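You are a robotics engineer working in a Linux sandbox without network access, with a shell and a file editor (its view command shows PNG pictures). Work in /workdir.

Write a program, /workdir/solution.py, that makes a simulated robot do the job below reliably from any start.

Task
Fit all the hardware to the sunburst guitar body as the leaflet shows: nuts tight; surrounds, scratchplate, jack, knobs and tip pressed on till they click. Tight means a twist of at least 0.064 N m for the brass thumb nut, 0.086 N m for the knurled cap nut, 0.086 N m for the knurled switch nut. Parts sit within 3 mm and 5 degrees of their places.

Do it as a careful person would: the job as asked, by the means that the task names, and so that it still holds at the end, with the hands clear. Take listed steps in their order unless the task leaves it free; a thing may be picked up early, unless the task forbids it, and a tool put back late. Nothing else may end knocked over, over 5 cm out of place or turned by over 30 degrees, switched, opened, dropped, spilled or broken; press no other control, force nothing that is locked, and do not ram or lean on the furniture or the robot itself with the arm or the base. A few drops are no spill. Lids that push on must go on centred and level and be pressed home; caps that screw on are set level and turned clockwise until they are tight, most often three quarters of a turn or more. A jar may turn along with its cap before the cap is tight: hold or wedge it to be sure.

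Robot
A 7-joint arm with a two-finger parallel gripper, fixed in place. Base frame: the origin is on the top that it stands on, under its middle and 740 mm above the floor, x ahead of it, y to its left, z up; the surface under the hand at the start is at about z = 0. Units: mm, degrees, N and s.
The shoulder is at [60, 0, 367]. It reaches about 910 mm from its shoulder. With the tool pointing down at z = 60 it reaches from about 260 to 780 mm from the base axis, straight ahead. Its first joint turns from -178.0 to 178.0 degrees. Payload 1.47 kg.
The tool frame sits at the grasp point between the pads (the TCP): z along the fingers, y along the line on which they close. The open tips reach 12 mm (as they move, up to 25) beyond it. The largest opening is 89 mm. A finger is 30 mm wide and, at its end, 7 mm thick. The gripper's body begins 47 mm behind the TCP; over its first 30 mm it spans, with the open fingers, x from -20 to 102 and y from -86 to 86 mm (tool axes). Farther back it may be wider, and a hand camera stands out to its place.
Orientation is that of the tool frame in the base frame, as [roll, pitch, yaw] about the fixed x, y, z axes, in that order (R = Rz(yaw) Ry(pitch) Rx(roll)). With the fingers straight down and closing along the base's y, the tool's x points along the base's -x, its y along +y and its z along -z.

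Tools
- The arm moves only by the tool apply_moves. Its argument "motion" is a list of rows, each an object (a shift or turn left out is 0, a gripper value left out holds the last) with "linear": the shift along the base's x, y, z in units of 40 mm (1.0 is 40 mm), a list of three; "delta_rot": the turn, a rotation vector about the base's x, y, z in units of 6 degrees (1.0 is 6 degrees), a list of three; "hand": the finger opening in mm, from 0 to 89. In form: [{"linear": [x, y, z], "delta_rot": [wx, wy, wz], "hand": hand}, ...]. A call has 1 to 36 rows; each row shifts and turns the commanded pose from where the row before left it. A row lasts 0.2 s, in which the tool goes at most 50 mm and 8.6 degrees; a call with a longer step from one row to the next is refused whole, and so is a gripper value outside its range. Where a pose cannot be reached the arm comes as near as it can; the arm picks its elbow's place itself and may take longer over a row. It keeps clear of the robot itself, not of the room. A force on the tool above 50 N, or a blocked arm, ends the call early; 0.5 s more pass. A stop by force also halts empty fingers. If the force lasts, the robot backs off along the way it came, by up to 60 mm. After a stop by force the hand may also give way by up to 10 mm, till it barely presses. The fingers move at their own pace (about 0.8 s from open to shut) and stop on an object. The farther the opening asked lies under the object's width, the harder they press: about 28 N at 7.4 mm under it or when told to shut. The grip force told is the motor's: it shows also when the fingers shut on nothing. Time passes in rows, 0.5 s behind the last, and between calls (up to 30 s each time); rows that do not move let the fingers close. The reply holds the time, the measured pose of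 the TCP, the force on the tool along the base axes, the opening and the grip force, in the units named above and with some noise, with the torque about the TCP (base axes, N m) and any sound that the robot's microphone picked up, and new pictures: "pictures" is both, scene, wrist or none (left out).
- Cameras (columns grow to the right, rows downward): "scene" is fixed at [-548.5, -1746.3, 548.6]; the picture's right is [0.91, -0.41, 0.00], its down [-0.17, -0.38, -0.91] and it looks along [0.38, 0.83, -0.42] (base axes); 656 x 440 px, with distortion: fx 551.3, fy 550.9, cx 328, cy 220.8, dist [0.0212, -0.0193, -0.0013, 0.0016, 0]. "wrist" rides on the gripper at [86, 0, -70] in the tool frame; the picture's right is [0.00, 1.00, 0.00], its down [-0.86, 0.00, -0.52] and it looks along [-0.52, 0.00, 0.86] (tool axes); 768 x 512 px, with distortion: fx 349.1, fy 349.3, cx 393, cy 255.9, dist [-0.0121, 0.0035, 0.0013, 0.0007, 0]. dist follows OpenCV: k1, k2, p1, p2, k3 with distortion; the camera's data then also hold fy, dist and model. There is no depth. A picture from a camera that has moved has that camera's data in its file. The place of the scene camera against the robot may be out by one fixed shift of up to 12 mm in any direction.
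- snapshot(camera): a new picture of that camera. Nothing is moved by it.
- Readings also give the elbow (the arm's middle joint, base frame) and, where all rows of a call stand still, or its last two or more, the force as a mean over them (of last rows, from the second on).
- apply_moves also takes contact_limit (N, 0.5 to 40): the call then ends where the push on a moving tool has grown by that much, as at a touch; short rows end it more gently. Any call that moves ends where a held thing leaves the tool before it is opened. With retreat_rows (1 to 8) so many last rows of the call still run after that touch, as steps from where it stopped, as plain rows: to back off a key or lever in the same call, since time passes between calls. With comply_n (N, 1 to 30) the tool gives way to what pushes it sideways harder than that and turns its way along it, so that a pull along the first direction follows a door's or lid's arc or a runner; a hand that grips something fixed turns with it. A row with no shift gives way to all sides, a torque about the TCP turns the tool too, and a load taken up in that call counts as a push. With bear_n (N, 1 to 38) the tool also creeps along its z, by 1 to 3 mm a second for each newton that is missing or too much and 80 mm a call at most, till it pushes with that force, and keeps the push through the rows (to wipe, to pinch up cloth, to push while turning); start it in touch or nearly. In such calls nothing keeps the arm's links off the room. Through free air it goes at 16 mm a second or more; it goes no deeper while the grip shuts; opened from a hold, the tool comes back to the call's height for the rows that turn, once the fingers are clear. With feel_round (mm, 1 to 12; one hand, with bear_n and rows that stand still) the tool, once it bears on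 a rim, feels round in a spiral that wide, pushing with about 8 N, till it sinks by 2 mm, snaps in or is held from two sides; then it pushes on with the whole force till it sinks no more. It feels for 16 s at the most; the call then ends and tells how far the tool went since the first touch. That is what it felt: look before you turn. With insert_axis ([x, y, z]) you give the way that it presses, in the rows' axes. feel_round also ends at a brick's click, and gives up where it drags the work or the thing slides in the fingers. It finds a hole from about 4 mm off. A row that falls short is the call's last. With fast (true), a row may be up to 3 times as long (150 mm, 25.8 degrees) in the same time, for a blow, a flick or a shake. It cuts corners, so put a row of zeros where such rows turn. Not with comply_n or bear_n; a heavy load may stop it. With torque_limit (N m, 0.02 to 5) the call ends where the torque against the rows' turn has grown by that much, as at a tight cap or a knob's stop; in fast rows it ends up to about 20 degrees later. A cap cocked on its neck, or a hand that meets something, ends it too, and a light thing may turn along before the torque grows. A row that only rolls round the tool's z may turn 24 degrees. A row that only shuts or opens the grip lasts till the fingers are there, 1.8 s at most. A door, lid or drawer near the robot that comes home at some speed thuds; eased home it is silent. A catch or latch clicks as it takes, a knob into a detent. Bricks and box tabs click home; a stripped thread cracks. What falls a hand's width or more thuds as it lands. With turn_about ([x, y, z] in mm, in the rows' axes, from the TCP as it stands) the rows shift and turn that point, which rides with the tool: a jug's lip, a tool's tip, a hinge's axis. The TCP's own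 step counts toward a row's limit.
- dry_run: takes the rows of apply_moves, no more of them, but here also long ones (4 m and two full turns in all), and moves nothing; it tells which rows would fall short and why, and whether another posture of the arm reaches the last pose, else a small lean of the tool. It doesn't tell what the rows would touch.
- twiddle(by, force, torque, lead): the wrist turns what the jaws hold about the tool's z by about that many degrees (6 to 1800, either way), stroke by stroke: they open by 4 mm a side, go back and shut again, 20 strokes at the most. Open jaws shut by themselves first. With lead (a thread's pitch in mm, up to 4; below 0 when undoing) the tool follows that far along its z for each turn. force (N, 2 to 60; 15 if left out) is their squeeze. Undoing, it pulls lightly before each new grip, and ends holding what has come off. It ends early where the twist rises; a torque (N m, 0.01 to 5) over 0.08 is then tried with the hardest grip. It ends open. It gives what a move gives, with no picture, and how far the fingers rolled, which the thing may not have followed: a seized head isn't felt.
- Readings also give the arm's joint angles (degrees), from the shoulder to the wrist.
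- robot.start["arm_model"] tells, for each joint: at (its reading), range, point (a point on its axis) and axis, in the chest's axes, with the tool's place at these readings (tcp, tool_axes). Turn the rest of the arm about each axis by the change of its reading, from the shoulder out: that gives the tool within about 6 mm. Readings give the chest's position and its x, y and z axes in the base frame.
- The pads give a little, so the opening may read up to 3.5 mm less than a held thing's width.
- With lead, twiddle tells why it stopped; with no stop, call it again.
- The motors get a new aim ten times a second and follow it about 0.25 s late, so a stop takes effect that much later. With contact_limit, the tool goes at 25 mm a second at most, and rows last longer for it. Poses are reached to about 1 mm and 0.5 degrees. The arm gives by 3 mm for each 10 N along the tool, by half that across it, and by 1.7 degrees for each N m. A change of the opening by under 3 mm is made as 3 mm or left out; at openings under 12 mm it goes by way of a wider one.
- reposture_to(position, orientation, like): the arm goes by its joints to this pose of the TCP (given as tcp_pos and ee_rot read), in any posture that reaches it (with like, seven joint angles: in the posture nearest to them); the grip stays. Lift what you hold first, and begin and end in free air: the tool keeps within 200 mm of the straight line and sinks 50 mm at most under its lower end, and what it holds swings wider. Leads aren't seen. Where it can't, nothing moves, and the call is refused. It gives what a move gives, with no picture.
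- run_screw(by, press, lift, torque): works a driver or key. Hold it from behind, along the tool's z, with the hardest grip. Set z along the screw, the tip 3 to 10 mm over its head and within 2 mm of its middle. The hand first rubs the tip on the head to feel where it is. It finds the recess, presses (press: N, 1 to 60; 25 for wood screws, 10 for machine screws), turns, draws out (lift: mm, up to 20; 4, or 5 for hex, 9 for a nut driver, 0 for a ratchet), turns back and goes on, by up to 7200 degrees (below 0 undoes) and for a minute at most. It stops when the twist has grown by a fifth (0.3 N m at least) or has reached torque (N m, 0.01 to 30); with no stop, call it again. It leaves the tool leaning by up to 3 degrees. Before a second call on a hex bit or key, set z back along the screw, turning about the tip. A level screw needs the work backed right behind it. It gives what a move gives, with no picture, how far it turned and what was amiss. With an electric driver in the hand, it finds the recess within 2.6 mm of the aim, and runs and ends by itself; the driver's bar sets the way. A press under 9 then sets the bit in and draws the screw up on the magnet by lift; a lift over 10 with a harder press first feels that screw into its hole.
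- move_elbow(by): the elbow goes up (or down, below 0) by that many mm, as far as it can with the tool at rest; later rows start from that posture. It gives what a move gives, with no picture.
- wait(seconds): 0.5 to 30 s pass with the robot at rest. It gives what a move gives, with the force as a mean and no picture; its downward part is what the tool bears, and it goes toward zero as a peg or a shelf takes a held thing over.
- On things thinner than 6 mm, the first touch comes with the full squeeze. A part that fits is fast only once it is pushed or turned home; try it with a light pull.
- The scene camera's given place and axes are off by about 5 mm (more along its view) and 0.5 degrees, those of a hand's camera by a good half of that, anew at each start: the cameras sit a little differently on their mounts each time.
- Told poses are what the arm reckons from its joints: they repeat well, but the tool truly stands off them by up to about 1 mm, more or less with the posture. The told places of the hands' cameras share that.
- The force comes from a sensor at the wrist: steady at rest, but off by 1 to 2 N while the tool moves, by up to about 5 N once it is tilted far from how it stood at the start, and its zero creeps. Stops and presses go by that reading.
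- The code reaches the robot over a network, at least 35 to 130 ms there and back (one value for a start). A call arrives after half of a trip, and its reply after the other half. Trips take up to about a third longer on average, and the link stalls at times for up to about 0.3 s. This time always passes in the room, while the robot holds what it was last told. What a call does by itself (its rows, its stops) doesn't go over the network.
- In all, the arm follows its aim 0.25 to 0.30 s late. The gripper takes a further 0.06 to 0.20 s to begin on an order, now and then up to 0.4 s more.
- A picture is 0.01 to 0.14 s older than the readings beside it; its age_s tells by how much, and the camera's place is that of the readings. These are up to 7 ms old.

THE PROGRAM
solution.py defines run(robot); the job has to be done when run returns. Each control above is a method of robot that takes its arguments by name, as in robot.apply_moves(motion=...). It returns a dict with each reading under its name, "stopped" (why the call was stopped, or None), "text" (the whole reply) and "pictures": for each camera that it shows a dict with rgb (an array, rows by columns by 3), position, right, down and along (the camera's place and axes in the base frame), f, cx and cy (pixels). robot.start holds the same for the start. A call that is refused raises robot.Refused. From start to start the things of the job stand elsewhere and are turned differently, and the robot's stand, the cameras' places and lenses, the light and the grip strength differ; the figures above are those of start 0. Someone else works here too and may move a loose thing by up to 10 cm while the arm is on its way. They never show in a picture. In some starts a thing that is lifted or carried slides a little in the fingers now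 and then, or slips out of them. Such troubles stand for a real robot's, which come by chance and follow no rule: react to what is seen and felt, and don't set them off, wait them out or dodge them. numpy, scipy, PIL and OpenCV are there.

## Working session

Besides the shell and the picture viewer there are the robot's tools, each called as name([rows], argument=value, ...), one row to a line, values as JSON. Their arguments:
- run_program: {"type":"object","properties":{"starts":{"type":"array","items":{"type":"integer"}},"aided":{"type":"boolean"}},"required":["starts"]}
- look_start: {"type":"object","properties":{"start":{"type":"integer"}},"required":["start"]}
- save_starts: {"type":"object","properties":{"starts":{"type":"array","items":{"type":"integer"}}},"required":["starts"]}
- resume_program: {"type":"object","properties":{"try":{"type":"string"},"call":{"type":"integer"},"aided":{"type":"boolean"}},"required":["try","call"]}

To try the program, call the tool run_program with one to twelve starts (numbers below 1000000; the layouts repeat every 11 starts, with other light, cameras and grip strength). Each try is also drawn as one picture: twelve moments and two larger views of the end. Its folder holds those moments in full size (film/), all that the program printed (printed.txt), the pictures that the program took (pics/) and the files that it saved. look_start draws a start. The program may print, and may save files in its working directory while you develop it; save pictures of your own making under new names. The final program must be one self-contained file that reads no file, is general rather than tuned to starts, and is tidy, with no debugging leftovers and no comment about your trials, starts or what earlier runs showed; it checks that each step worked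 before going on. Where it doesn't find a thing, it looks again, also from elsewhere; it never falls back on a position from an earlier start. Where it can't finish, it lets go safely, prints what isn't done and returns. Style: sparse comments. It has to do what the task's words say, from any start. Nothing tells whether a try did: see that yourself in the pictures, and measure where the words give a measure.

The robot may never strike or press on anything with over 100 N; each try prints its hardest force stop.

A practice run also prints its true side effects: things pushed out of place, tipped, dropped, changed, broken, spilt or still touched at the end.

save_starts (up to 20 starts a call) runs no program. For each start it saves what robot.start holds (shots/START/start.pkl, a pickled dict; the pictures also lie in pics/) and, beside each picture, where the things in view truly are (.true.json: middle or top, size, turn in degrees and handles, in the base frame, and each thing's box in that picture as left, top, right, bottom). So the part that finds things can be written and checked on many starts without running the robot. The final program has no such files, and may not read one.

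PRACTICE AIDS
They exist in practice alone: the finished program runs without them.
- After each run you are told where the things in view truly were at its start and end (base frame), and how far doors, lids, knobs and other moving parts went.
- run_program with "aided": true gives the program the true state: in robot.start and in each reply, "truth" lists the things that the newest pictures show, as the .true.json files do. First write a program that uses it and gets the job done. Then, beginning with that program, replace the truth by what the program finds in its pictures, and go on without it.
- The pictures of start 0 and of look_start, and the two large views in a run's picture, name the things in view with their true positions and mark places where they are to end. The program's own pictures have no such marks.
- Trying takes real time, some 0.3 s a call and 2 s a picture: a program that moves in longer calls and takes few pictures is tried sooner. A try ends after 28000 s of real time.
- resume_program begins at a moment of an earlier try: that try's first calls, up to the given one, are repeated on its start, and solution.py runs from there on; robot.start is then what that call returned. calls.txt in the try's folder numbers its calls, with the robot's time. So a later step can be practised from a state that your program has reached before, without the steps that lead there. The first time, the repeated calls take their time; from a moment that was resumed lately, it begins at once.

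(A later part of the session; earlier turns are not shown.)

```bash
cd /workdir; cat src/c_models.py src/d_search.py
```

```text
# ---------------------------------------------------------------- the guitar body
# Its frame: the origin lies on the top face amid the bridge pickup's cavity, x points to the neck.

TOP = 45.
BODY = vec((-191, 0), (-178, 70), (-157, 107), (-130, 130), (-97, 144), (-56, 145), (-23, 134), (11, 114), (38, 100),
           (61, 96), (95, 104), (128, 113), (155, 115), (186, 110), (204, 99), (208, 83), (202, 70), (179, 50),
           (173, 36), (179, 26), (179, -27), (159, -31), (145, -44), (155, -56), (176, -68), (179, -78), (169, -95),
           (145, -107), (125, -109), (91, -102), (54, -94), (28, -100), (-6, -120), (-43, -139), (-80, -145),
           (-117, -137), (-151, -115), (-174, -81), (-188, -41))[::-1]
PICKUPS, BATTERY, JACK, SWITCH = ((0, 0), (90, 0)), (78, -69), (-158, -52), (148, 78)
POSTS, STUDS = ((-44, 37), (-44, -37)), ((-90, 41), (-90, -41))
VOLUMES, TONES = ((-88, -80), (-38, -88)), ((-122, -112), (-68, -122))
PLATE_HOLES = ((34, -60), (128, -58), (118, -90))
CAVITIES = [box(39.1, 71.1, *xy) for xy in PICKUPS] + [box(50.1, 28.3, *BATTERY)]
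HOLES = [circle(6.45, *JACK)] + [circle(2.35, *xy) for xy in PLATE_HOLES]
OPENINGS = Shape([], lines=[(0, outline) for outline in CAVITIES + HOLES])
POST = Shape([(0, 3, circle(5.5)), (3, 22, circle(2))], cone=(22, 24, 2, 1.2), spacing=1)
STUD = Shape([(0, 3, circle(7)), (3, 21, circle(4))], cone=(21, 24, 4, 2.8), spacing=1)
SHAFT = Shape([(3, 13.5, circle(3))], cone=(13.5, 15.4, 3, 2), spacing=1)
TOGGLE = Shape([(0, 9, circle(6)), (9, 11, circle(5)), (11, 24, circle(1.7))], spacing=1)
FIXTURES = [(shape, flat(*xy, 0)) for shape, places in ((POST, POSTS), (STUD, STUDS), (SHAFT, VOLUMES + TONES), (TOGGLE, [SWITCH]))
            for xy in places]
FIXTURES += [(Shape([], lines=[(0, outline - outline.mean(0))]), flat(*outline.mean(0), 0)) for outline in CAVITIES + HOLES]


# ---------------------------------------------------------------- the hardware
# Each part's frame has its origin amid the underside and z up, as the part sits on the guitar.

def dots(z, r, places):
    return [(z, circle(r, *xy)) for xy in places]


POLES = list(itertools.product((-9.5, 9.5), np.arange(-2.5, 3) * 10.1))
PLATE_CENTRE = vec(80, -74)
PLATE_PEGS = vec(*PLATE_HOLES) - PLATE_CENTRE
PLATE_OUTLINE = vec((-55.6, 23.4), (-54.2, 4.5), (-52.3, 1.4), (-30, -13.7), (25, -23), (46.5, -24.8), (49.7, -23.5),
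                    (51.8, -20.4), (58, 3.7), (56.4, 22.7), (54, 25), (-54, 25))
THUMB_NUT = Shape([(0, 5.8, circle(9.7))], [(0, 5.8, circle(2.4))], spacing=1.2)
CAP_NUT = Shape([(0, 9.8, circle(8.9))], [(0, 9, circle(4.4))], cone=(9.8, 11.8, 8.9, 7.6), spacing=1.2)
SWITCH_NUT = Shape([(0, 7.6, circle(9.6))], [(0, 7.6, circle(6.4))], spacing=1.2)
WASHER = Shape([(0, 2.4, circle(15.8))], [(0, 2.4, circle(6.6))], spacing=1.5)
KNOB = Shape([(0, 14.2, circle(12.3))], [(0, 11, circle(3.4))], dots(15, 7, [(0, 0)]), spacing=1.5)
TIP = Shape([(0, 14, circle(5.8))], [(0, 11, circle(2))], cone=(14, 17, 5.8, 3.6), spacing=1)
JACK_CUP = Shape([(0, 14.5, circle(6)), (14.5, 16.7, circle(12.7)), (16.7, 20, circle(6.2)), (20, 22, circle(4.5))],
                 [(10, 22, circle(2.9))], spacing=1.2)
BRIDGE = Shape([(0, 10.5, box(12.6, 89.6, r=5))], [(0, 10.5, circle(2.1, 0, y)) for y in (-37, 37)], [(10.5, box(8, 63))])
TAILPIECE = Shape([(0, 13, box(18, 102, r=7))], [(0, 13, circle(4.3, 0, y)) for y in (-41, 41)])
NICKEL_PICKUP = Shape([(0, 24.6, box(37.2, 69.2))], lines=dots(25.4, 2.6, POLES))
BLACK_PICKUP = Shape([(0, 1.5, box(38, 70))] + [(1.5, 25.3, box(18.6, 70, x, r=9.2)) for x in (-9.5, 9.5)],
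                     lines=dots(25.8, 2.6, POLES))
SURROUND = Shape([(0, 8, box(46, 90, r=3))], [(0, 8, box(39, 71))], dots(8, 2, [(0, -40.5), (0, 40.5)]))
BATTERY_BLOCK = Shape([(0, 17, box(45, 26, -1.5))], lines=[(17, box(12.5, 26, 14.75))])
SCRATCHPLATE = Shape([(0, 10, circle(2, *xy)) for xy in PLATE_PEGS] + [(10, 12.5, PLATE_OUTLINE)], lines=dots(12.7, 2.5, PLATE_PEGS))

PEGS = zip(itertools.product((-52, 0, 52), (78, 26, -26, -78)), (5, 8.6, 6.5, 6, 0, 6, 6, 5, 6, 8.6, 6.5, 5),
           (1.4, 5.5, 3.5, 2.6, 0, 2.6, 2.6, 1.6, 2.6, 5.5, 3.5, 1.6))
TRAY = Shape([(0, 10, box(153, 204.5)), (10, 24, circle(9.5, 0, 78))]
             + [solid for xy, collar, pin in PEGS if pin for solid in ((10, 17, circle(collar, *xy)), (17, 21, circle(pin, *xy)))],
             [(10, 24, circle(7, 0, 78))])


class Band:
    """Where the pads can hold a part: an upright line from z0 to z1, amid faces that lie across the heading."""

    def __init__(self, width, z0, z1, across=None, at=(0, 0), slide=0):
        self.width, self.line = width, level(np.tile(at, (20, 1)), 0) + Z * np.linspace(z0, z1, 20)[:, None]
        self.sides = range(0, 360, 15) if across is None else (across - 90, across + 90)
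        self.slide = slide


class Kind:
    """A sort of part. It looks the same after a turn by period (0: round), and may lie at these tilts.

    In a plain grip the fingertips reach down to a height between the two given as tips; pinch is the tool's lean
    and the part's offset on the pads. The tints bound the shares of the colour cues. A long part may fall over by these rolls.
    """

    def __init__(self, name, shape, count, band, tips, tints, period=0, tilts=(0,), rolls=(), pinch=(0, 0)):
        self.name, self.shape, self.count, self.band, self.tips, self.pinch = name, shape, count, band, tips, pinch
        self.tints, self.period, self.tilts, self.upright, self.righting = tints, period, tilts, self, None
        foot = shape.points[shape.points[:, 2] < 0.6]
        self.topple = math.degrees(math.atan2(np.abs(foot[:, :2]).max(0).min(), shape.bulk[:, 2].mean()))
        self.toppled = [self.rolled(roll) for roll in rolls]

    def rolled(self, roll):
        """The kind as it lies after so much of a roll about its length, which a turn about y undoes."""
        shape = Rolled(self.shape, turn(Y, -roll) @ turn(Z, self.band.sides[0] + 90))
        width, length, height = shape.high - shape.low
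        if length < 80:
            band, righting = Band(length, 1, height - 1, 90), BY_THE_ENDS
        elif roll == 180:
            band, righting = Band(width, 1, height - 1, 0, slide=6), END_OVER_END
        else:
            band, righting = Band(width, height - 5.5, height - 0.5, 0, slide=length / 5), SIDEWAYS
        kind = Kind(self.name, shape, 0, band, self.tips, self.tints, 360)
        kind.upright, kind.righting = self, righting
        return kind


BY_THE_ENDS, END_OVER_END, SIDEWAYS = 1, 2, 3
PALE = dict(warm=(0, 0.2), dark=(0, 0.3), blue=(0, 0.2))
BLACK = dict(warm=(0, 0.15), dark=(0.35, 1))
GOLD = dict(warm=(0.35, 1), red=(0, 0.3))
KINDS = {kind.name: kind for kind in (
    Kind('thumb nut', THUMB_NUT, 2, Band(19.5, 0.3, 5.5), (0, 3), GOLD, tilts=(0, 22)),
    Kind('tailpiece', TAILPIECE, 1, Band(18, 1, 12, 0, slide=24), (2, 8), PALE, 180, rolls=(90, 180)),
    Kind('bridge', BRIDGE, 1, Band(13, 1, 10, 0, slide=24), (1.5, 6), dict(dark=(0, 0.4), blue=(0, 0.2)), 180, rolls=(90, 180)),
    Kind('cap nut', CAP_NUT, 2, Band(17.8, 0.5, 9.5), (2, 6), PALE, tilts=(0, 22, 90, 180)),
    Kind('black pickup', BLACK_PICKUP, 1, Band(38, 2, 25, 0, slide=12), (17.5, 20), BLACK, 180, rolls=(90, 180)),
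    Kind('nickel pickup', NICKEL_PICKUP, 1, Band(38, 2, 24, 0, slide=12), (17.5, 20), PALE, 180, rolls=(90, 180)),
    Kind('surround', SURROUND, 2, Band(46, 0.5, 7.5, 0, slide=20), (1.5, 4), PALE, 180, rolls=(180,)),
    Kind('jack', JACK_CUP, 1, Band(25.4, 14.5, 16.7), (10.5, 12.5), PALE, tilts=(0, 22, 70)),
    Kind('battery', BATTERY_BLOCK, 1, Band(26, 1, 16, 90, slide=8), (11, 13), dict(blue=(0.2, 1)), 360, rolls=(90,)),
    Kind('scratchplate', SCRATCHPLATE, 1, Band(40.4, 10, 12.5, 90, (-35, 4.8), 3), (7, 9), PALE, 360),
    Kind('washer', WASHER, 1, Band(31.6, 0.2, 2.8), (-1.1, 1.2), BLACK, tilts=(0, 22), pinch=(12, -12.5)),
    Kind('switch nut', SWITCH_NUT, 1, Band(19.3, 0.3, 7.4), (1.5, 4.5), PALE, tilts=(0, 22)),
    Kind('gold knob', KNOB, 2, Band(24.6, 0.5, 14), (4, 9), GOLD, tilts=(0, 22, 90, 180)),
    Kind('black knob', KNOB, 2, Band(24.6, 0.5, 14), (4, 9), BLACK, tilts=(0, 22, 90, 180)),
    Kind('tip', TIP, 1, Band(11.6, 0.5, 14), (5, 9), dict(warm=(0.4, 1), red=(0.4, 1)), tilts=(0, 90, 180)))}


class Seat:
    """A part's place on the guitar. It meets its seat at the height entry, and is carried down to the height drop.

    It is then screwed on by a thread (pitch, torque), or pressed home at one of some spots with the fingers so far open.
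    """

    def __init__(self, name, xy, z, entry, drop=0., thread=None, spots=(), opening=0, clicks=True):
        self.kind, self.place, self.entry, self.drop = KINDS[name], flat(*xy, z), entry, drop
        self.thread, self.opening, self.clicks = thread, opening, clicks and bool(spots)
        self.spots = [self.place([*spot, self.kind.shape.high[2]]) for spot in spots]
        self.sweep = 75 if thread else 30 if spots and not self.kind.period else 0


MIDDLE = [(0, 0)]
SEATS = ([Seat('thumb nut', xy, 3, 21, 4, thread=(0.7, 0.1)) for xy in POSTS]
         + [Seat('tailpiece', (-90, 0), 3, 21), Seat('bridge', (-44, 0), 9, 15)]
         + [Seat('cap nut', xy, 16, 8, 6, thread=(1, 0.125)) for xy in STUDS]
         + [Seat('black pickup', PICKUPS[0], -16, 16), Seat('nickel pickup', PICKUPS[1], -16, 16)]
         + [Seat('surround', xy, 0, 10, spots=MIDDLE, opening=75) for xy in PICKUPS]
         + [Seat('jack', JACK, -13.3, 13.3, 4, spots=MIDDLE),
            Seat('battery', BATTERY, -16, 16, 6.5, spots=((0, 0), (8, 0), (-8, 0)), clicks=False),
            Seat('scratchplate', PLATE_CENTRE, -6.5, 6.5, 1, spots=((13, 5), (-22, 9), (38, 5))),
            Seat('washer', SWITCH, 0, 11, 3), Seat('switch nut', SWITCH, 2.4, 8.6, 5, thread=(1, 0.125))]
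         + [Seat('gold knob', xy, 3.3, 12, spots=MIDDLE) for xy in VOLUMES]
         + [Seat('black knob', xy, 3.3, 12, spots=MIDDLE) for xy in TONES]
         + [Seat('tip', SWITCH, 14, 10, spots=MIDDLE)])


# ---------------------------------------------------------------- finding the loose parts

class Part:
    def __init__(self, kind, pose, shape=None):
        self.kind, self.shape, self.pose = kind, shape or kind.shape, pose
        self.score = self.merit = 0.

    @property
    def centre(self):
        return self.pose(self.shape.centre)

    @property
    def skin(self):
        return self.pose(self.shape.skin)

    @property
    def foot(self):
        return self.pose(self.shape.points)[:, 2].min()


def nearest_views(views, point, count=4):
    seeing = [view for view in views if view.clearance(view.project(point)) > 8 * view.scale(point)]
    return sorted(seeing, key=lambda view: norm(view.pose.p - point))[:count]


def cues(points, views, white):
    """For each cue, the share of the points' looks that show it. White is the bench's own colour."""
    found = [np.zeros((0, 4))]
    for view, chosen in zip(views, points):
        pixels = view.project(chosen)
        pixels = pixels[view.clearance(pixels) > 2]
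        if len(pixels):
            colour = view.sample(pixels[None], view.rgb)[0] + 5.
            red, green, blue = np.log(colour / white).T
            found.append(np.c_[blue - green < -0.33, blue - green > 0.45, red - green > 0.19, colour[:, 1] < 0.45 * view.grey])
    found = np.vstack(found)
    return dict(zip(('warm', 'blue', 'red', 'dark'), found.sum(0) / max(len(found), 1)))


def off_colour(part, views, white):
    shape, points = part.shape, []
    for view in views:
        way = unit(part.pose.local(view.pose.p) - shape.flesh)
        facing = shape.holds(shape.flesh - 2 * way) | shape.holds(shape.flesh - way)
        facing &= ~shape.holds(shape.flesh[:, None] + way[:, None] * shape.MARCH[:, None]).any(1)
        points.append(part.pose(shape.flesh[facing]))
    shares = cues(points, views, white)
    return sum(max(low - shares[cue], shares[cue] - high, 0) for cue, (low, high) in part.kind.tints.items())


def overlap(a, b):
    """The larger share of either thing that lies within the other."""
    if norm(a.centre - b.centre) > a.shape.radius + b.shape.radius or not len(b.shape.bulk):
        return 0.
    return max(p.shape.covers(p.pose.local(q.pose(q.shape.bulk))).mean() for p, q in ((a, b), (b, a)))


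class Relief:
    """The pictures' edges laid over each other on level planes, where a true edge lines up at its own height."""
    CELL, RISE, BORDER = 1.5, 2.5, 42

    def __init__(self, views, frame, x_range, y_range, tallest, supports=9):
        self.supports, layers = supports, supports + math.ceil(tallest / self.RISE)
        pad = vec(-1, 1) * self.BORDER * self.CELL
        self.frame, self.corner = frame, vec(x_range[0] + pad[0], y_range[0] + pad[0], 0)
        knots = plane(frame, x_range + pad + 1.5 * self.CELL, y_range + pad + 1.5 * self.CELL, 0, 4 * self.CELL)
        size = 4 * np.array(knots.shape[:2])
        self.open = np.ones(size - 2 * self.BORDER, np.uint8)
        self.answers = np.zeros((8, layers, *size), np.uint8)

        def spread(values):
            return cv2.resize(values.astype(np.float32), None, fx=4, fy=4)

        patches = []
        for view in views:
            nearness = (200 / np.maximum(np.linalg.norm(knots - view.pose.p, axis=2), 170)) ** 4
            rows, columns = np.nonzero((nearness > 0.04) & (view.clearance(view.project(knots)) > 0))
            if len(rows) > 15:
                a, b, c, d = rows.min(), rows.max() + 1, columns.min(), columns.max() + 1
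                patches.append((view, knots[a:b, c:d], spread(nearness[a:b, c:d]), np.s_[4 * a:4 * b, 4 * c:4 * d]))
        for k in range(layers):
            field, total = np.zeros(size, np.complex64), np.full(size, 1e-3, np.float32)
            for view, points, weight, window in patches:
                pixels = spread(view.project(points + Z * self.RISE * k))
                sheet = view.sample(pixels)
                dx, dy = (cv2.Sobel(sheet, -1, i, 1 - i, scale=1 / 8) for i in (1, 0))
                xx, yy, xy = (cv2.transform(a * b, np.ones((1, 3), np.float32)) for a, b in ((dx, dx), (dy, dy), (dx, dy)))
                clear = weight * (view.sample(pixels, view.margin) > 4)
                field[window] += (yy - xx - 2j * xy) * (clear / (xx + yy + 9 ** 2))
                total[window] += clear
            field /= total
            for way in range(8):
                self.answers[way, k] = np.clip((field * np.complex64(np.exp(-2j * math.pi * way / 8))).real, 0, 1) * 255

    def cells(self, points):
        return np.round((points - self.corner) / [self.CELL, self.CELL, self.RISE]).astype(int)

    def erase(self, thing):
        """Takes out the edges that a known thing accounts for."""
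        i, j, k = self.cells(self.frame.local(thing.pose(thing.shape.points))).T
        for answer in self.answers:
            for a, b, c in zip(np.maximum(k - 1, 0), j - 1, i - 1):
                answer[a:a + 3, b:b + 3, c:c + 3] = 0

    def bar(self, outline, outside=False):
        corners = self.cells(self.frame.local(outline))[:, :2] - self.BORDER
        self.open &= cv2.fillPoly(np.zeros_like(self.open), [corners.astype(np.int32)], 1) == outside

    def respond(self, shape, R):
        """How well the shape, so turned, matches at each place and support; also where its origin then lies."""
        eyes = [R.T @ turn(Z, side) @ vec(130, 0, 300) for side in (45, 135, 225, 315)]
        points, tangents = (np.vstack(arrays) @ R.T for arrays in zip(*[shape.edges(eye) for eye in eyes]))
        origin = -(R @ shape.centre * [1, 1, 0] + Z * (shape.points @ R.T)[:, 2].min())
        chosen = np.random.default_rng(0).permutation(np.nonzero(np.abs(tangents[:, 2]) < 0.6)[0])[:50 + int(shape.radius)]
        cells = np.round((points[chosen] + origin) / [self.CELL, self.CELL, self.RISE]).astype(int) + [self.BORDER, self.BORDER, 0]
        ways = np.round(np.arctan2(tangents[chosen, 1], tangents[chosen, 0]) * 8 / math.pi).astype(int) % 8
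        rows, columns = self.open.shape
        total = np.zeros((self.supports, rows, columns), np.uint16)
        for (i, j, k), way in zip(cells, ways):
            total += self.answers[way][k:k + self.supports, j:j + rows, i:i + columns]
        return total, len(ways) * 255, origin

    def propose(self, shape, turns, count):
        """The best places of the shape, in any of these turns."""
        found = []
        for R in turns:
            total, full, origin = self.respond(shape, R)
            best = total.max(0) * self.open
            rows, columns = np.nonzero((best == cv2.dilate(best, np.ones((5, 5)))) & (best > 0.15 * full))
            for n in np.argsort(-best[rows, columns].astype(int))[:count]:
                j, i = rows[n], columns[n]
                spot = self.frame(self.corner + vec(i + self.BORDER, j + self.BORDER, 0) * self.CELL + Z * self.RISE * total[:, j, i].argmax())
                found.append((best[j, i] / full, spot, Pose(spot + self.frame.R @ origin, self.frame.R @ R)))
        kept = []
        for guess in sorted(found, key=lambda guess: -guess[0]):
            if len(kept) < count and all(norm((guess[1] - other[1])[:2]) > 4 for other in kept):
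                kept.append(guess)
        return [guess[2] for guess in kept]


def turns(kind, tilt):
    if kind.period:
        return [turn(Z, yaw) for yaw in range(0, kind.period, 5)]
    return [turn(Z, side) @ turn(Y, tilt) for side in range(0, 360, 360 if tilt % 180 == 0 else 45 if tilt < 45 else 15)]


def refine(part, views, loose, spans=(5, 4, 3, 2, 2), others=()):
    """Fits the part to the pictures; unless it is loose it keeps its tilt."""
    if part.kind.period:
        spins = np.eye(3) if loose else [Z]
    else:
        spins = part.pose.R.T[:2] if loose else np.zeros((0, 3))
    free = np.vstack([np.eye(6)[:3], np.c_[np.zeros((len(spins), 3)), spins]])
    part.pose, part.score = fit(part.shape, part.pose, views, spans, free, others, (0.05,) * 3 + (0.02,) * 3)
    return part


def polish(part, views, fallen=False):
    """Fits a part afresh from many starts. It counts as level unless a tilt fits clearly better; a long one only after a fall."""
    kind, centre = part.kind, part.centre
    if kind.period:
        R = turn(Z, part.pose.yaw)
        slopes = [(side, 14) for side in range(0, 360, 90)] + [(heading(part.pose.axis), part.pose.tilt)]
        ways = [(R, R @ step, False) for step in (0 * X, 4 * X, -4 * X, 5 * Y, -5 * Y)]
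        ways += [(turn(turn(Z, side) @ Y, tilt) @ R, 0, True) for side, tilt in slopes if fallen]
    else:
        slopes = [(heading(part.pose.axis), part.pose.tilt)]
        for tilt in kind.tilts:
            slopes += [(0, tilt)] if tilt % 180 == 0 else itertools.product(range(0, 360, 60 if tilt < 45 else 30), (tilt - 8, tilt + 7))
        ways = [(turn(Z, side) @ turn(Y, tilt), 0, 1 < tilt < 179) for side, tilt in slopes]
    starts = [(Pose(centre + step - R @ part.shape.centre, R), loose) for R, step, loose in ways]
    guesses = [(refine(Part(kind, pose), views, loose, (8, 6, 4)), loose) for pose, loose in starts]
    guesses.sort(key=lambda guess: -guess[0].score - (not guess[1]))
    guesses = [(refine(guess, views, loose, (4, 3, 2, 2)), loose) for guess, loose in guesses[:8]]
    best = max(guesses, key=lambda guess: guess[0].score * (7 < guess[0].pose.tilt < 173 if guess[1] else 1.12))[0]
    if not kind.period:
        best.pose.R = turn(Z, heading(best.pose.axis)) @ turn(Y, best.pose.tilt)
    return best


def appraise(part, views, white):
    """A part's merit grows with the share and the length of its edges that are found, in the right colours."""
    length = np.mean([view.outline(part.shape, part.pose)[3].sum() for view in views] or [0]) * part.shape.spacing
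    part.merit = (part.score - 0.2 - off_colour(part, views, white)) * length ** 0.3
    return part


def scan(relief, views, white, wanted, fallen, known, floor):
    """Finds the wanted kinds, the plainest first. No part lies within another, nor above the floor without a bearer."""
    wanted, found = list(wanted), []

    def free(part, most):
        return all(overlap(part, other) < most for other in known + found)

    def borne(part):
        return part.foot < floor + 6 or any(other.shape.covers(other.pose.local(part.skin - Z * depth)).any()
                                            for other in known + found if other.shape in (TRAY, SCRATCHPLATE) for depth in (1.5, 4))

    for thing in known:
        relief.erase(thing)
    for least in (1.3, 0.7, 0.15):
        guesses = []
        for kind in [form for kind in dict.fromkeys(wanted) for form in [kind] + kind.toppled * (kind in fallen)]:
            for tilt in kind.tilts:
                likely = (Part(kind, pose) for pose in relief.propose(kind.shape, turns(kind, tilt), 50))
                likely = (part for part in likely if free(part, 0.35)
                          and off_colour(part, nearest_views(views, part.centre), white) < 0.25)
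                for part in itertools.islice(likely, 4 * wanted.count(kind.upright) + 4):
                    near = nearest_views(views, part.centre)
                    appraise(refine(part, near, tilt % 180 != 0 or (kind.period and kind.upright in fallen)), near, white)
                    part.merit -= 0.08 * (tilt != 0) + 0.4 * (tilt > 45 and kind.tints is PALE)
                    guesses.append(part)
        for part in sorted(guesses, key=lambda part: -part.merit):
            if part.merit > least + 0.7 * (not borne(part)) and part.kind.upright in wanted and free(part, 0.2):
                wanted.remove(part.kind.upright)
                found.append(part)
                relief.erase(part)
    return found
```

```bash
cd /workdir; cat src/g_scout.py src/j_job.py
```

```text
# ---------------------------------------------------------------- looking for things

class Scout(Bench):
    white = seen = lost = None
    fallen = ()

    def find_guitar(self):
        arm, views, body = self.arm, [], None
        arm.rise(430 - arm.pose.p[2])
        for sides in ((10, 60), (35, -30, 100), (-80, 130)):
            for side in sides:
                if self.travel(viewpoint(SHOULDER * [1, 1, 0] + turn(Z, side) @ X * 440, 560, side, 0)):
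                    views.append(arm.look())
            body = find_body(views)
            if body:
                break
        if not body:
            raise GiveUp('the guitar body is not to be seen')
        self.settle(body)
        views = [self.look_at(body([30, 0, 0]), distance, [(roll * k, slant + more) for k in (1, 0.7) for more in (0, -10, 10)])
                 for distance, roll, slant in ((290, -100, 31), (230, -50, 20), (300, 0, 40), (330, 0, 8), (230, 50, 20), (290, 100, 31))]
        arm.mount, body, _ = calibrate([view for view in views if view], body, arm.mount)
        self.settle(body)

    def survey(self, offset=0.):
        """Pictures of the whole bench top, as far as the arm reaches."""
        spots = plane(self.frame, (-370 + offset, 560), (-340 + offset, 300), 0, 150).reshape(-1, 3)
        local = self.frame.local(spots)
        radius = np.linalg.norm((spots - SHOULDER)[:, :2], axis=1)
        spots = spots[((np.abs(local[:, 0]) > 190) | (local[:, 1] < -170)) & (radius > 110) & (radius < 800)]
        spots = [spot for spot in spots if abs(azimuth(spot)) < 145]
        wishes = [(roll, slant) for slant in (15, 25, 5, 35, -8, 45, -20) for roll in (0, 30, -30, 60, -60)]
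        spots = sorted(spots, key=azimuth, reverse=azimuth(self.arm.pose.p) > azimuth(self.frame.p))
        views = [self.look_at(spot, 270, wishes) for spot in spots]
        return [view for view in views if view]

    def missing(self):
        present = [thing.kind.upright for thing in self.loose + self.fitted]
        return [kind for kind in KINDS.values() for _ in range(kind.count - present.count(kind))]

    def search(self, views, wanted, point=None, half=0.):
        """Scans the pictures for parts on the bench and on the guitar: all over, or round a point."""
        u, v, _ = (0, 0, 0) if point is None else self.frame.local(point)
        window = (vec(-470, 580), vec(-400, 340)) if point is None else (u + vec(-half, half), v + vec(-half, half))
        tallest = 40 if any(kind.toppled for kind in self.fallen) else 30
        relief = Relief(views, self.frame, *window, tallest)
        for outline in (self.body(level(BODY, 0)), self.frame(level(LEAFLET, 0)), self.frame(level(CARTONS, 0))):
            relief.bar(outline)
        found = scan(relief, views, self.white, wanted, self.fallen, self.things(), 0)
        if point is not None and within(self.body.local([point]), BODY * (1 + half / 100))[0]:
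            relief = Relief(views, self.frame.shifted(Z * (TOP - 17.5)), *window, tallest, supports=17)
            relief.bar(self.body(level(BODY, 0)), outside=True)
            known = [Part(None, self.body @ pose, shape) for shape, pose in self.mounted()]
            found += scan(relief, views, self.white, wanted, self.fallen, self.things() + known, TOP + 25)
        found.sort(key=lambda part: -part.merit)
        kinds = [part.kind.upright for part in found]
        return [part for n, part in enumerate(found) if kinds[:n].count(kinds[n]) < wanted.count(kinds[n])]

    def take_stock(self, offset=0.):
        self.arm.hand(89)
        views = self.survey(offset)
        if self.white is None:
            self.white = np.median(np.vstack([view.rgb[::8, ::8].reshape(-1, 3) for view in views]), 0) + 5
        middle = (self.frame @ TRAY_PLACE).p
        views += self.look_round(middle, 220, (-70, 70), 25)
        pose, score = fit(TRAY, self.frame @ TRAY_PLACE, nearest_views(views, middle, 8), (10, 6, 4, 3, 2), np.eye(6)[[0, 1, 2, 5]])
        self.tray = Part(None, flat(*pose.p[:2], 0, pose.yaw), TRAY) if score > 0.2 else None
        self.loose = []
        self.loose = self.search(views, self.missing())

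    def ground(self, part):
        """Sets the part down on the face that it is seen to rest on."""
        faces = [0, 3, TOP, TOP - 16] + [10, 17] * bool(self.tray)
        faces += [other.foot + other.shape.high[2] for other in self.loose
                  if other.kind.period and norm(other.centre - part.centre) < other.shape.radius]
        if not within(self.frame.local([part.centre]), MAT)[0]:
            faces.remove(3)
        step = min((face - part.foot for face in faces), key=lambda step: abs(step + 0.5))
        part.pose = part.pose.shifted(Z * (step if abs(step + 0.5) < 2.6 else -0.5))

    def inspect(self, part):
        """Looks at a part closely and puts the result in its stead; gives None if it isn't there."""
        self.arm.hand(89)
        views = self.look_round(part.centre, 165, (-60, 0, 60))
        self.loose.remove(part)
        found = self.search(views, [part.kind.upright], part.centre, 24)
        if not found:
            return None
        part = polish(found[0], views, part.kind.upright in self.fallen)
        if 50 < part.pose.tilt < 130:
            end = heading(part.pose.axis) - azimuth(part.centre)
            views += self.look_round(part.centre, 165, (end, end + 180), 50)
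            part = polish(part, views)
        if part.score - off_colour(part, views, self.white) < 0.26:
            return None
        for other in self.loose:
            near = nearest_views(views, other.centre)
            if len(near) > 1 and norm(other.centre - part.centre) < 45 + other.shape.radius:
                better = polish(Part(other.kind, other.pose), near)
                other.pose = better.pose if better.score > 0.3 else other.pose
        self.ground(part)
        part.merit, self.seen = 9., part
        self.loose.append(part)
        return part

    def look_about(self, point, half):
        """Adds the missing parts that lie round that point."""
        self.arm.hand(89)
        self.loose += self.search(self.look_round(point, 130 + half, (-90, -30, 30, 90), 25), self.missing(), point, half)

    def locate(self, kind, hint=None):
        """A part of that kind, freshly seen from close by."""
        for attempt in range(9):
            known = sorted((part for part in self.loose if part.kind.upright is kind), key=lambda part: -part.merit)
            if known:
                hint = known[0].centre
                part = self.inspect(known[0])
                if part:
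                    return part
            if hint is not None and attempt % 3 < 2:
                self.look_about(hint, 130)
                hint = None
            else:
                self.fallen += (kind,) * (attempt > 1)
                self.take_stock(25. * (attempt % 4))
                if kind in self.missing():
                    self.look_about(self.body.p, 200)
        raise GiveUp(f'the {kind.name} is not to be seen')

    def landmarks(self, near, reach):
        """What can be seen on the guitar round that point of its frame."""
        return Group([(shape, pose) for shape, pose in self.mounted() if norm((pose.p - near)[:2]) < reach])

    def sight(self, view, near, others=()):
        """Corrects the guitar's pose by what a close picture shows round that point of its frame."""
        marks = self.landmarks(near, 110)
        others = list(others) + [(shape, self.body @ pose) for shape, pose in marks.members if len(shape.bulk)]
        body, score = fit(marks, self.body, [view], (7, 5, 3, 2, 2), PLANAR, others, (1, 1, 1, 1, 1, 30))
        self.sighted = score
        if score < 0.15:
            raise Setback('the guitar body is not where it was')
        self.body = body

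    def spot_guitar(self):
        """Finds the guitar's pose anew: near where it was or, failing that, from farther off."""
        self.arm.hand(89)
        marks = self.landmarks(np.zeros(3), 250)
        for distance in (260, 450, 260, 520, 300):
            views = self.look_round(self.body([-20, 0, 0]), distance, (-50, 50), 25)
            guesses = [self.body] + (body_guesses(views) if distance > 400 and views else [])
            starts = [guess.nudged(vec(*guess.R @ (du, dv, 0), 0, 0, spin))
                      for guess in guesses for du, dv, spin in itertools.product((0, -8, 8), (0, -8, 8), (0, -4, 4))]
            body, score = max((fit(marks, start, views, (8, 5, 3, 2), PLANAR) for start in starts), key=lambda found: found[1])
            if score > 0.25 or distance > 400:
                self.body = body
                if distance < 400:
                    return
        raise GiveUp('the guitar body is not to be seen')


# ---------------------------------------------------------------- fitting a part

class Fitter(Handler):
    tried, clicks = None, 0

    def aim(self, seat, spin):
        """Looks at the seat and the held part; gives the tool's pose with the part on its seat."""
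        view = self.arm.look()
        self.check_grip()
        if not self.see_held(view):
            raise Setback(f'the {seat.kind.name} has turned in the fingers')
        self.sight(view, seat.place.p, [(self.held.shape, self.arm.pose @ self.held.pose)])
        return self.body @ seat.place @ spin @ self.held.pose.inv()

    def insert(self, seat, way):
        """Lowers the held part till its seat has taken it; gives the tool's pose with the part right home."""
        arm, blocks = self.arm, self.arm.blocks
        self.go(way)
        spin = ((self.body @ seat.place).inv() @ way.goal @ self.held.pose).yaw
        spin = flat(0, 0, 0, round(spin / (seat.kind.period or 1)) * (seat.kind.period or 1))
        for attempt in range(3):
            arm.touch(self.aim(seat, spin).shifted(Z * (seat.entry + 16)), 8, 5)
            home = self.aim(seat, spin)
            if arm.touch(home.shifted(Z * (seat.entry + 5)), 6, 4):
                arm.touch(home.shifted(Z * (seat.drop or -1.5)))
            self.check_grip()
            loose = not (seat.thread or seat.spots or attempt == 2)
            if arm.blocks == blocks and seat.entry + 4 > arm.pose.p[2] - home.p[2] > max(seat.drop + 2.5, 0 if loose else seat.entry - 6):
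                arm.feel()
                self.check_grip()
            height = arm.pose.p[2] - home.p[2]
            if height < (seat.drop + 3 if loose else max(seat.entry - 4.5, 0.6 * seat.entry)):
                return home
            if seat.thread and arm.blocks == blocks and height < seat.entry + 4 and self.start_thread():
                return home
            self.leave(way)
            if arm.blocks > blocks:
                raise OutOfReach(f'the arm is blocked at the place of the {seat.kind.name}')
        raise Setback(f'the {seat.kind.name} does not go onto its seat')

    def start_thread(self):
        """Turns the held nut a little under a light push; tells whether it then stands a light pull."""
        self.arm.grind(4, -45)
        return not self.arm.touch(self.arm.pose.shifted(Z * 5), 3)

    def screw(self, seat, home):
        """Turns the nut in strokes about the yaw of the tool's home pose, till two in a row find it tight."""
        arm, (pitch, torque), width, tight = self.arm, seat.thread, seat.kind.band.width, 0
        low, yaw = vec(*home.p[:2], TOP + seat.place.p[2] + seat.kind.tips[0] + reach(width)), facing(home.R)[0]
        for _ in range(round((seat.drop / pitch + 5) * 180 / seat.sweep)):
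            tight = (tight + 1) * arm.twist(max(wrap(facing(arm.pose.R)[0] - yaw) + seat.sweep, 20), pitch, torque)
            if tight == 2 or arm.width < width + 2:
                break
            miss = low - arm.pose.p
            arm.move(Pose(arm.pose.p + miss * (np.abs(miss) > (1.5, 1.5, 0.8)), pointing(yaw + seat.sweep)))
        return tight == 2

    def press(self, seat, spot, insist):
        """Presses on the part with the fingertips, harder by stages. The full force waits till it has little way to go."""
        arm, clicks = self.arm, self.arm.clicks
        way = self.way_to_press(self.body(spot), seat.opening)
        if way:
            arm.hand(seat.opening)
            self.go(way)
            if self.descend(way, way.goal.shifted(Z * seat.drop), beyond=seat.drop + 3) > -2.3:
                for force in (16, 27, 38):
                    if arm.clicks == clicks and (force < 30 or insist or arm.pose.p[2] < way.goal.p[2] + 3):
                        arm.touch(arm.pose.shifted(-Z * (6 + force / 2.5)), force - np.clip(arm.force[2], 0, 10), 0.8)
            self.leave(way)

    def regrip(self, seat, way, home, height):
        """Brings the fingers back round a part that sits that high on its seat."""
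        self.arm.hand(way.opening)
        self.go(way)
        self.descend(way, home.shifted(Z * max(height, seat.drop * (not seat.thread))))

    def gap(self, seat, views=None):
        """How far above its place the part is seen to sit; None if it isn't seen there."""
        place, views = self.body @ seat.place, views or [self.arm.look()]
        self.sight(views[0], seat.place.p, [(seat.kind.shape, place)])
        shape, others = Group([(seat.kind.shape, seat.place)]), [(shape, self.body @ pose) for shape, pose in self.mounted()]
        while True:
            found = [fit(shape, self.body.shifted(Z * z), views, (4, 3, 2), np.eye(6)[[2]], others) for z in np.arange(-2, seat.entry + 2, 2.)]
            pose, score = max(found, key=lambda fitted: fitted[1])
            if views[1:] or (score > 0.25 and pose.p[2] < TOP + 2):
                return pose.p[2] - TOP if score > 0.2 else None
            self.arm.hand(89)
            views += self.look_round(place.p, 165, (-60, 0, 60), 40) or views

    def way_to_bare_seat(self, seat, body):
        """The way to the seat with any plain grip."""
        kind, band = seat.kind, seat.kind.band
        middle = band.line[0] * [1, 1, 0] + Z * (kind.tips[1] + reach(band.width))
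        tools = (Pose(middle + turn(Z, side) @ X * slide, pointing(side))
                 for side in band.sides[:2 if kind.period == 360 else 1] for slide in dict.fromkeys((0, band.slide, -band.slide)))
        return next(filter(None, (self.way_to_seat(seat, tool, body) for tool in tools)), None)

    def rediscover(self, seat):
        """After a setback the part may sit on its seat already. Gives its height there and the way to it, or None."""
        tried, self.tried = self.tried, None
        near = [part for part in self.loose if part.kind is seat.kind and norm((part.centre - self.body(seat.place.p))[:2]) < 8]
        if tried is seat and (near or seat.kind in self.missing()):
            self.arm.hand(89)
            way = self.way_to_bare_seat(seat, self.body)
            height = self.gap(seat, self.look_round(self.body(seat.place.p), 165, (-60, 0, 60), 40))
            if way and height is not None and (height < 2.5 or seat.thread or seat.spots):
                self.loose = [part for part in self.loose if part not in near]
                return height, way
        return None

    def mount(self, seat):
        arm, found = self.arm, self.rediscover(seat)
        if found:
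            height, way = found
            home, attempts = way.goal.shifted(-Z * seat.drop), range(1, 5)
        else:
            height, way, attempts = 0., self.fetch(seat), range(4)
            self.tried, self.clicks = seat, arm.clicks
            home = self.insert(seat, way)
        self.held, self.lost, clicks = None, self.body(seat.place.p), self.clicks
        for attempt in attempts:
            if attempt and seat.sweep:
                self.regrip(seat, way, home, height)
            tight = seat.thread and self.screw(seat, home)
            if seat.sweep and seat.spots and arm.clicks == clicks and (attempt or arm.pose.p[2] > home.p[2] + seat.drop + 2):
                arm.hand(0)
                arm.grind(13, seat.sweep, -seat.sweep, seat.sweep, 0)
            if seat.sweep or not attempt:
                arm.hand(way.opening)
                self.leave(way)
            if seat.spots and (arm.clicks == clicks or height > 2.5):
                self.press(seat, seat.spots[attempt % len(seat.spots)], attempt > 1)
            fast, height = tight or arm.clicks > clicks, self.gap(seat)
            if height is None and not fast:
                break
            if (height is None or height < 2.5) and (fast or not (seat.thread or seat.clicks)):
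                self.lost = None
                return self.fitted.append(seat)
            if attempt == 4 and seat.clicks and height < 1.5:
                print(f'The {seat.kind.name} is seen to be home, but no click was heard.')
                self.lost = None
                return self.fitted.append(seat)
            if not (seat.thread or seat.spots):
                break
        raise Setback(f'the {seat.kind.name} is not home and fast')


# ---------------------------------------------------------------- the job

class Job(Fitter):
    def __init__(self, arm):
        super().__init__(arm)
        self.dragged, self.barred = 0., []

    def reachable(self, seat, body):
        """Whether the part could be fitted with the guitar lying so. What is pressed has to be over the mat."""
        body = body.shifted(3 * unit((SHOULDER - body(seat.place.p)) * [1, 1, 0]))
        for point in map(body, seat.spots[:1]):
            if self.frame.local(point)[0] < MAT[:, 0].min() + 10 or not self.way_to_press(point, seat.opening, body):
                return False
        return bool(self.way_to_bare_seat(seat, body))

    def make_room(self, seat):
        """Slides the guitar along its length where the robot is in its own way at this seat, if possible once for the next few."""
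        @functools.cache
        def serves(seat, target):
            return (all(seat is not other or abs(target - there) > 15 for other, there in self.barred)
                    and self.reachable(seat, self.body.shifted(self.body.R @ X * (target - self.dragged))))

        if serves(seat, self.dragged):
            return
        targets = [target for target in sorted(range(-200, 71, 10), key=abs) if abs(target - self.dragged) > 6]
        for count, target in itertools.product((5 if seat.kind.shape is KNOB else 3, 2, 1), targets):
            seats = SEATS[len(self.fitted):][:count]
            if (all(serves(seat, target - spare * np.sign(target)) for seat in seats for spare in (0, 30 if seat.thread else 10))
                    and self.drag(target - self.dragged)):
                return
        if not self.reachable(seat, self.body):
            raise Setback(f'the place of the {seat.kind.name} is out of reach')

    def drag(self, distance):
        """Slides the guitar by the tailpiece or, till that is on, by a cavity; tells whether there was a way to do so."""
        arm, step = self.arm, self.body.R @ X * distance
        skin = self.body(np.vstack([BODY_SKIN[::3]] + [pose(shape.skin[::3]) for shape, pose in self.mounted()]))
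        swept = cKDTree(np.vstack([skin + step * share for share in np.linspace(0, 1, 2 + int(abs(distance) / 12))]))
        if swept.query(np.vstack([self.fixed] + [thing.skin for thing in self.things() if not thing.kind]))[0].min() < 3:
            return False
        bare = all(seat.kind.shape is not TAILPIECE for seat in self.fitted)
        grasp, opening, lean, play = (vec(0, 0, -8), 20, 18, 2.5) if bare else (vec(-90, 0, 5.5), 30, 0, 0)
        handle, moved, ahead = self.body(grasp), self.body.shifted(step), unit(step)
        for yaw in sorted(self.body.yaw + vec(90, -90), key=lambda yaw: abs(wrap(yaw - azimuth(handle)))):
            R = pointing(yaw, -lean if abs(wrap(yaw - azimuth(handle))) < 90 else lean)
            start = Pose(handle - R @ Z * reach(18), R)
            end = start.shifted(step)
            way = self.way_down(start, opening, self.cloud(start.p, 330))
            back = self.way_down(end, opening, self.cloud(end.p, 330, body=moved))
            if way and back and all(self.hand_gap(start.shifted(step * share / 8), opening, self.fixed, 0) > 4 for share in range(8)):
                way.joints = self.stance(*way.poses, end, back.top)
                if way.joints is not None:
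                    break
        else:
            return False
        for _ in range(5):
            blocking = [part for part in self.loose if swept.query(part.skin)[0].min() < 12]
            if blocking:
                self.shift(*blocking)
        arm.hand(opening)
        self.go(way)
        self.sight(arm.look(), grasp)
        before = self.body
        start = start.shifted(before(grasp) - handle)
        if self.descend(way, start) < 3:
            if bare:
                arm.haul(step + ahead * play)
                arm.move(arm.pose.shifted(-ahead * play))
            else:
                arm.hand(0)
                if 14 < arm.width < 21:
                    arm.haul(step)
                arm.hand(opening)
        self.body = before.shifted(ahead * ((arm.pose.p - start.p) @ ahead))
        arm.lift(max(way.top.p[2], back.top.p[2]))
        self.spot_guitar()
        gone = before.local(self.body.p)[0]
        self.dragged += gone
        if abs(gone - distance) > 10:
            raise Setback('the guitar did not slide')
        return True

    def recover(self):
        """Frees the hand after a setback, and looks for the guitar and for what may have been lost."""
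        if self.held:
            self.lay(np.clip(facing(self.held.pose.inv().R)[1], *LEANS))
        self.spot_guitar()
        if self.lost is not None:
            point, self.lost = self.lost * [1, 1, 0], None
            self.look_about(point, 130)

    def persist(self, step):
        """Tries a step till it works."""
        reason, self.dead_ends = None, []
        for _ in range(7):
            try:
                if reason:
                    self.recover()
                return step()
            except (Setback, self.arm.robot.Refused) as setback:
                reason = setback
        raise GiveUp(reason)

    def fit_next(self):
        seat = SEATS[len(self.fitted)]
        self.make_room(seat)
        try:
            self.mount(seat)
        except OutOfReach:
            self.barred.append((seat, self.dragged))
            raise

    def slide_back(self):
        if abs(self.dragged) > 25 and not self.drag(-self.dragged):
            raise GiveUp('there is no way to slide the guitar back')

    def work(self):
        self.find_guitar()
        self.take_stock()
        while len(self.fitted) < len(SEATS):
            self.persist(self.fit_next)

    def let_go(self):
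        """Lays down what is still held: on a free place or, failing that, right below the hand."""
        if self.held:
            with contextlib.suppress(GiveUp):
                self.persist(self.recover)
        if self.held:
            self.arm.touch(self.arm.pose.shifted(-Z * self.arm.pose.p[2]), 3)
            self.arm.hand(self.arm.width + 18)
            self.held = None


def run(robot):
    job = Job(Arm(robot))
    for stage in (job.work, job.let_go, lambda: job.persist(job.slide_back), lambda: job.arm.lift(260)):
        try:
            stage()
        except (GiveUp, Setback, robot.Refused) as reason:
            print(f'Stopped: {reason}.')
    undone = [seat.kind.name for seat in SEATS[len(job.fitted):]]
    print('Not fitted: ' + ', '.join(undone) + '.' if undone else 'All the hardware is fitted.')
```

```bash
cd /workdir; cat src/a_geom.py | sed -n 1,266p
```

```text
"""Fits the hardware to the sunburst guitar body, in the leaflet's order."""
import contextlib
import functools
import heapq
import itertools
import math
import re

import cv2
import numpy as np
from scipy import ndimage
from scipy.optimize import least_squares
from scipy.spatial import cKDTree
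from scipy.spatial.transform import Rotation

X, Y, Z = np.eye(3)


class GiveUp(Exception):
    """The job can't be finished."""


class Setback(Exception):
    """One attempt at a step has failed."""


class OutOfReach(Setback):
    """The robot is in its own way at a part's place."""


# ---------------------------------------------------------------- geometry

def vec(*values):
    return np.array(values, float)


def unit(v):
    return v / np.maximum(np.linalg.norm(v, axis=-1, keepdims=True), 1e-9)


def norm(v):
    return float(np.linalg.norm(v))


def turn(axis, degrees):
    return cv2.Rodrigues(unit(np.asarray(axis, float)) * math.radians(degrees))[0]


def rotvec(R):
    return Rotation.from_matrix(R).as_rotvec(degrees=True)


def from_rotvec(degrees):
    return cv2.Rodrigues(np.radians(np.asarray(degrees, float)))[0]


def wrap(degrees, period=360):
    return (degrees + period / 2) % period - period / 2


def heading(v):
    return math.degrees(math.atan2(v[1], v[0]))


def angle(a, b):
    return math.degrees(math.atan2(norm(np.cross(a, b)), np.dot(a, b)))


def swing(a, b):
    """The least rotation that takes direction a to direction b."""
    axis = np.cross(a, b)
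    if norm(axis) < 1e-9:
        axis = np.cross(a, X if abs(a[0]) < 0.9 else Y)
    return turn(axis, angle(a, b))


class Pose:
    def __init__(self, p=(0, 0, 0), R=np.eye(3)):
        self.p, self.R = np.array(p, float), np.array(R, float)

    def __matmul__(self, other):
        return Pose(self(other.p), self.R @ other.R)

    def __call__(self, points):
        return np.asarray(points, float) @ self.R.T + self.p

    def inv(self):
        return Pose(-self.p @ self.R, self.R.T)

    def local(self, points):
        return (np.asarray(points, float) - self.p) @ self.R

    def shifted(self, d):
        return Pose(self.p + d, self.R)

    def nudged(self, step):
        return Pose(self.p + step[:3], from_rotvec(step[3:]) @ self.R)

    @property
    def axis(self):
        return self.R[:, 2]

    @property
    def yaw(self):
        return heading(self.R[:, 0])

    @property
    def tilt(self):
        return angle(self.axis, Z)


def flat(x, y, z, yaw=0.):
    return Pose((x, y, z), turn(Z, yaw))


# ---------------------------------------------------------------- solid models

def circle(r, x=0., y=0.):
    a = np.linspace(0, 2 * math.pi, 48, endpoint=False)
    return np.c_[x + r * np.cos(a), y + r * np.sin(a)]


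def box(dx, dy, x=0., y=0., r=0.):
    corners = np.array([[1, 1], [-1, 1], [-1, -1], [1, -1]]) * [dx / 2 - r, dy / 2 - r] + [x, y]
    if not r:
        return corners
    a = np.radians(np.arange(4)[:, None] * 90 + np.linspace(0, 90, 7))
    return (corners[:, None] + r * np.stack([np.cos(a), np.sin(a)], -1)).reshape(-1, 2)


def resample(outline, spacing):
    """Evenly spread points and tangents along a closed outline."""
    side = np.roll(outline, -1, 0) - outline
    length = np.linalg.norm(side, axis=1)
    ends = np.cumsum(length)
    count = max(8, round(ends[-1] / spacing))
    s = (np.arange(count) + 0.5) * ends[-1] / count
    i = np.searchsorted(ends, s)
    return outline[i] + side[i] * (1 - (ends[i] - s) / length[i])[:, None], unit(side[i])


def within(points, outline):
    contour = outline.astype(np.float32)
    return np.array([cv2.pointPolygonTest(contour, (p[0], p[1]), False) > 0 for p in points], bool)


def inside(outline, spacing):
    """A grid of points within an outline."""
    low, high = outline.min(0), outline.max(0)
    grid = np.stack(np.meshgrid(*[np.arange(a + spacing / 2, b, spacing) for a, b in zip(low, high)]), -1).reshape(-1, 2)
    return grid[within(grid, outline)]


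def level(points, z):
    return np.c_[points, np.full(len(points), float(z))]


def prism(z0, z1, outline, spacing):
    """Points on the top and the walls of a prism."""
    rim = resample(outline, spacing)[0]
    walls = [level(rim, z) for z in np.linspace(z0, z1, 2 + int((z1 - z0) / spacing / 2))]
    return np.vstack(walls + [level(inside(outline, spacing), z1)])


class Shape:
    """Stacked prisms (z0, z1, outline) less hollows, with lines drawn on it (z, outline) and a cone (z0, z1, r0, r1)."""
    CELL = 0.5
    MARCH = vec(1.2, 2, 3, 4, 5.5, 7, 9, 12, 15, 19, 24, 30)

    def __init__(self, solids, hollows=(), lines=(), cone=None, spacing=2.):
        self.spacing, solids = spacing, list(solids)
        rims = [(z, outline) for z0, z1, outline in solids + list(hollows) for z in (z0, z1)] + list(lines)
        self.walls = []
        for z0, z1, outline in solids + list(hollows):
            side = unit(np.roll(outline, -1, 0) - outline)
            count = round((z1 - z0) / spacing)
            self.walls.append(([level(outline, z0 + (k + 0.5) * (z1 - z0) / count) for k in range(count)],
                               level(side[:, ::-1] * [1, -1], 0), (side * np.roll(side, 1, 0)).sum(1) < 0.7, level(0 * side, 1)))
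        if cone:
            z0, z1, r0, r1 = cone
            rims.append((z1, circle(r1)))
            steps = np.linspace((z0, r0), (z1, r1), 1 + round(2 * (z1 - z0)))
            solids += [(a[0], b[0], circle((a[1] + b[1]) / 2)) for a, b in zip(steps, steps[1:])]
            self.walls.append(([level(circle(r), z) for z, r in steps[1::2]], level(circle(z1 - z0), r0 - r1),
                               np.zeros(48, bool), unit(level(circle(r1 - r0), z1 - z0))))
        traced = [(z, *resample(outline, spacing)) for z, outline in rims]
        self.points = np.vstack([level(points, z) for z, points, _ in traced])
        self.tangents = np.vstack([level(tangents, 0) for _, _, tangents in traced])
        self.low, self.high = self.points.min(0), self.points.max(0)
        self.centre = (self.low + self.high) / 2
        self.radius = float(np.linalg.norm(self.points - self.centre, axis=1).max())
        self.origin = self.low - 2 * self.CELL
        size = np.ceil((self.high - self.origin) / self.CELL).astype(int) + 3
        self.cells = np.zeros(size[::-1], bool)
        heights = self.origin[2] + np.arange(size[2]) * self.CELL
        for value, group in ((True, solids), (False, hollows)):
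            for z0, z1, outline in group:
                mask = np.zeros(size[[1, 0]], np.uint8)
                cv2.fillPoly(mask, [np.round((outline - self.origin[:2]) / self.CELL * 16).astype(np.int32)], 1, shift=4)
                layers = (heights > z0 - 0.26) & (heights < z1 + 0.26)
                self.cells[layers] = np.where(mask > 0, value, self.cells[layers])
        self.core = ndimage.binary_erosion(self.cells, np.ones((3, 3, 3)))
        self.skin = np.vstack([prism(z0, z1, outline, 2.) for z0, z1, outline in solids if z1 - z0 > 1] + [self.points])
        self.bulk, self.flesh = self.some(self.core), self.some(self.cells & ~self.core)

    def some(self, cells):
        chosen = np.random.default_rng(0).permutation(np.flatnonzero(cells))[:300]
        return np.transpose(np.unravel_index(chosen, cells.shape))[:, ::-1] * self.CELL + self.origin

    def index(self, points):
        i = np.clip(np.round((points - self.origin) / self.CELL).astype(int), 0, np.array(self.core.shape[::-1]) - 1)
        return i[..., 2], i[..., 1], i[..., 0]

    def holds(self, points):
        return self.core[self.index(points)]

    def covers(self, points):
        return self.cells[self.index(points)]

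    def edges(self, eye):
        """Points and tangents of the edges seen from eye, all in the shape's own frame."""
        points, tangents = [self.points], [self.tangents]
        for rings, normals, sharp, slopes in self.walls:
            for ring in rings:
                front = ((eye - ring) * normals).sum(1) > 0
                turning = sharp | (front != np.roll(front, 1))
                points.append(ring[turning])
                tangents.append(slopes[turning])
        points, tangents = np.vstack(points), np.vstack(tangents)
        way = unit(eye - points)
        seen = ~self.holds(points[:, None] + way[:, None] * self.MARCH[:, None]).any(1)
        seen &= np.abs((way * tangents).sum(1)) < 0.97
        return points[seen], tangents[seen]


class Rolled:
    """A shape turned over onto another face, with the origin amid that face."""
    MARCH = Shape.MARCH

    def __init__(self, shape, R):
        self.shape, self.spacing, self.radius = shape, shape.spacing, shape.radius
        self.pose = Pose(-R @ shape.centre * [1, 1, 0] - Z * (shape.points @ R[2]).min(), R)
        self.points, self.skin, self.bulk, self.flesh = map(self.pose, (shape.points, shape.skin, shape.bulk, shape.flesh))
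        self.low, self.high, self.centre = self.points.min(0), self.points.max(0), self.pose(shape.centre)

    def holds(self, points):
        return self.shape.holds(self.pose.local(points))

    def covers(self, points):
        return self.shape.covers(self.pose.local(points))

    def edges(self, eye):
        points, tangents = self.shape.edges(self.pose.local(eye))
        return self.pose(points), tangents @ self.pose.R.T


class Group:
    """Shapes with their poses, to be fitted as one; what lies below their common floor is hidden."""

    def __init__(self, members):
        self.members = members

    def edges(self, eye):
        found = [(pose, *shape.edges(pose.local(eye))) for shape, pose in self.members]
        points, ways = np.vstack([pose(points) for pose, points, _ in found]), np.vstack([ways @ pose.R.T for pose, _, ways in found])
        return points[points[:, 2] > -0.1], ways[points[:, 2] > -0.1]
```

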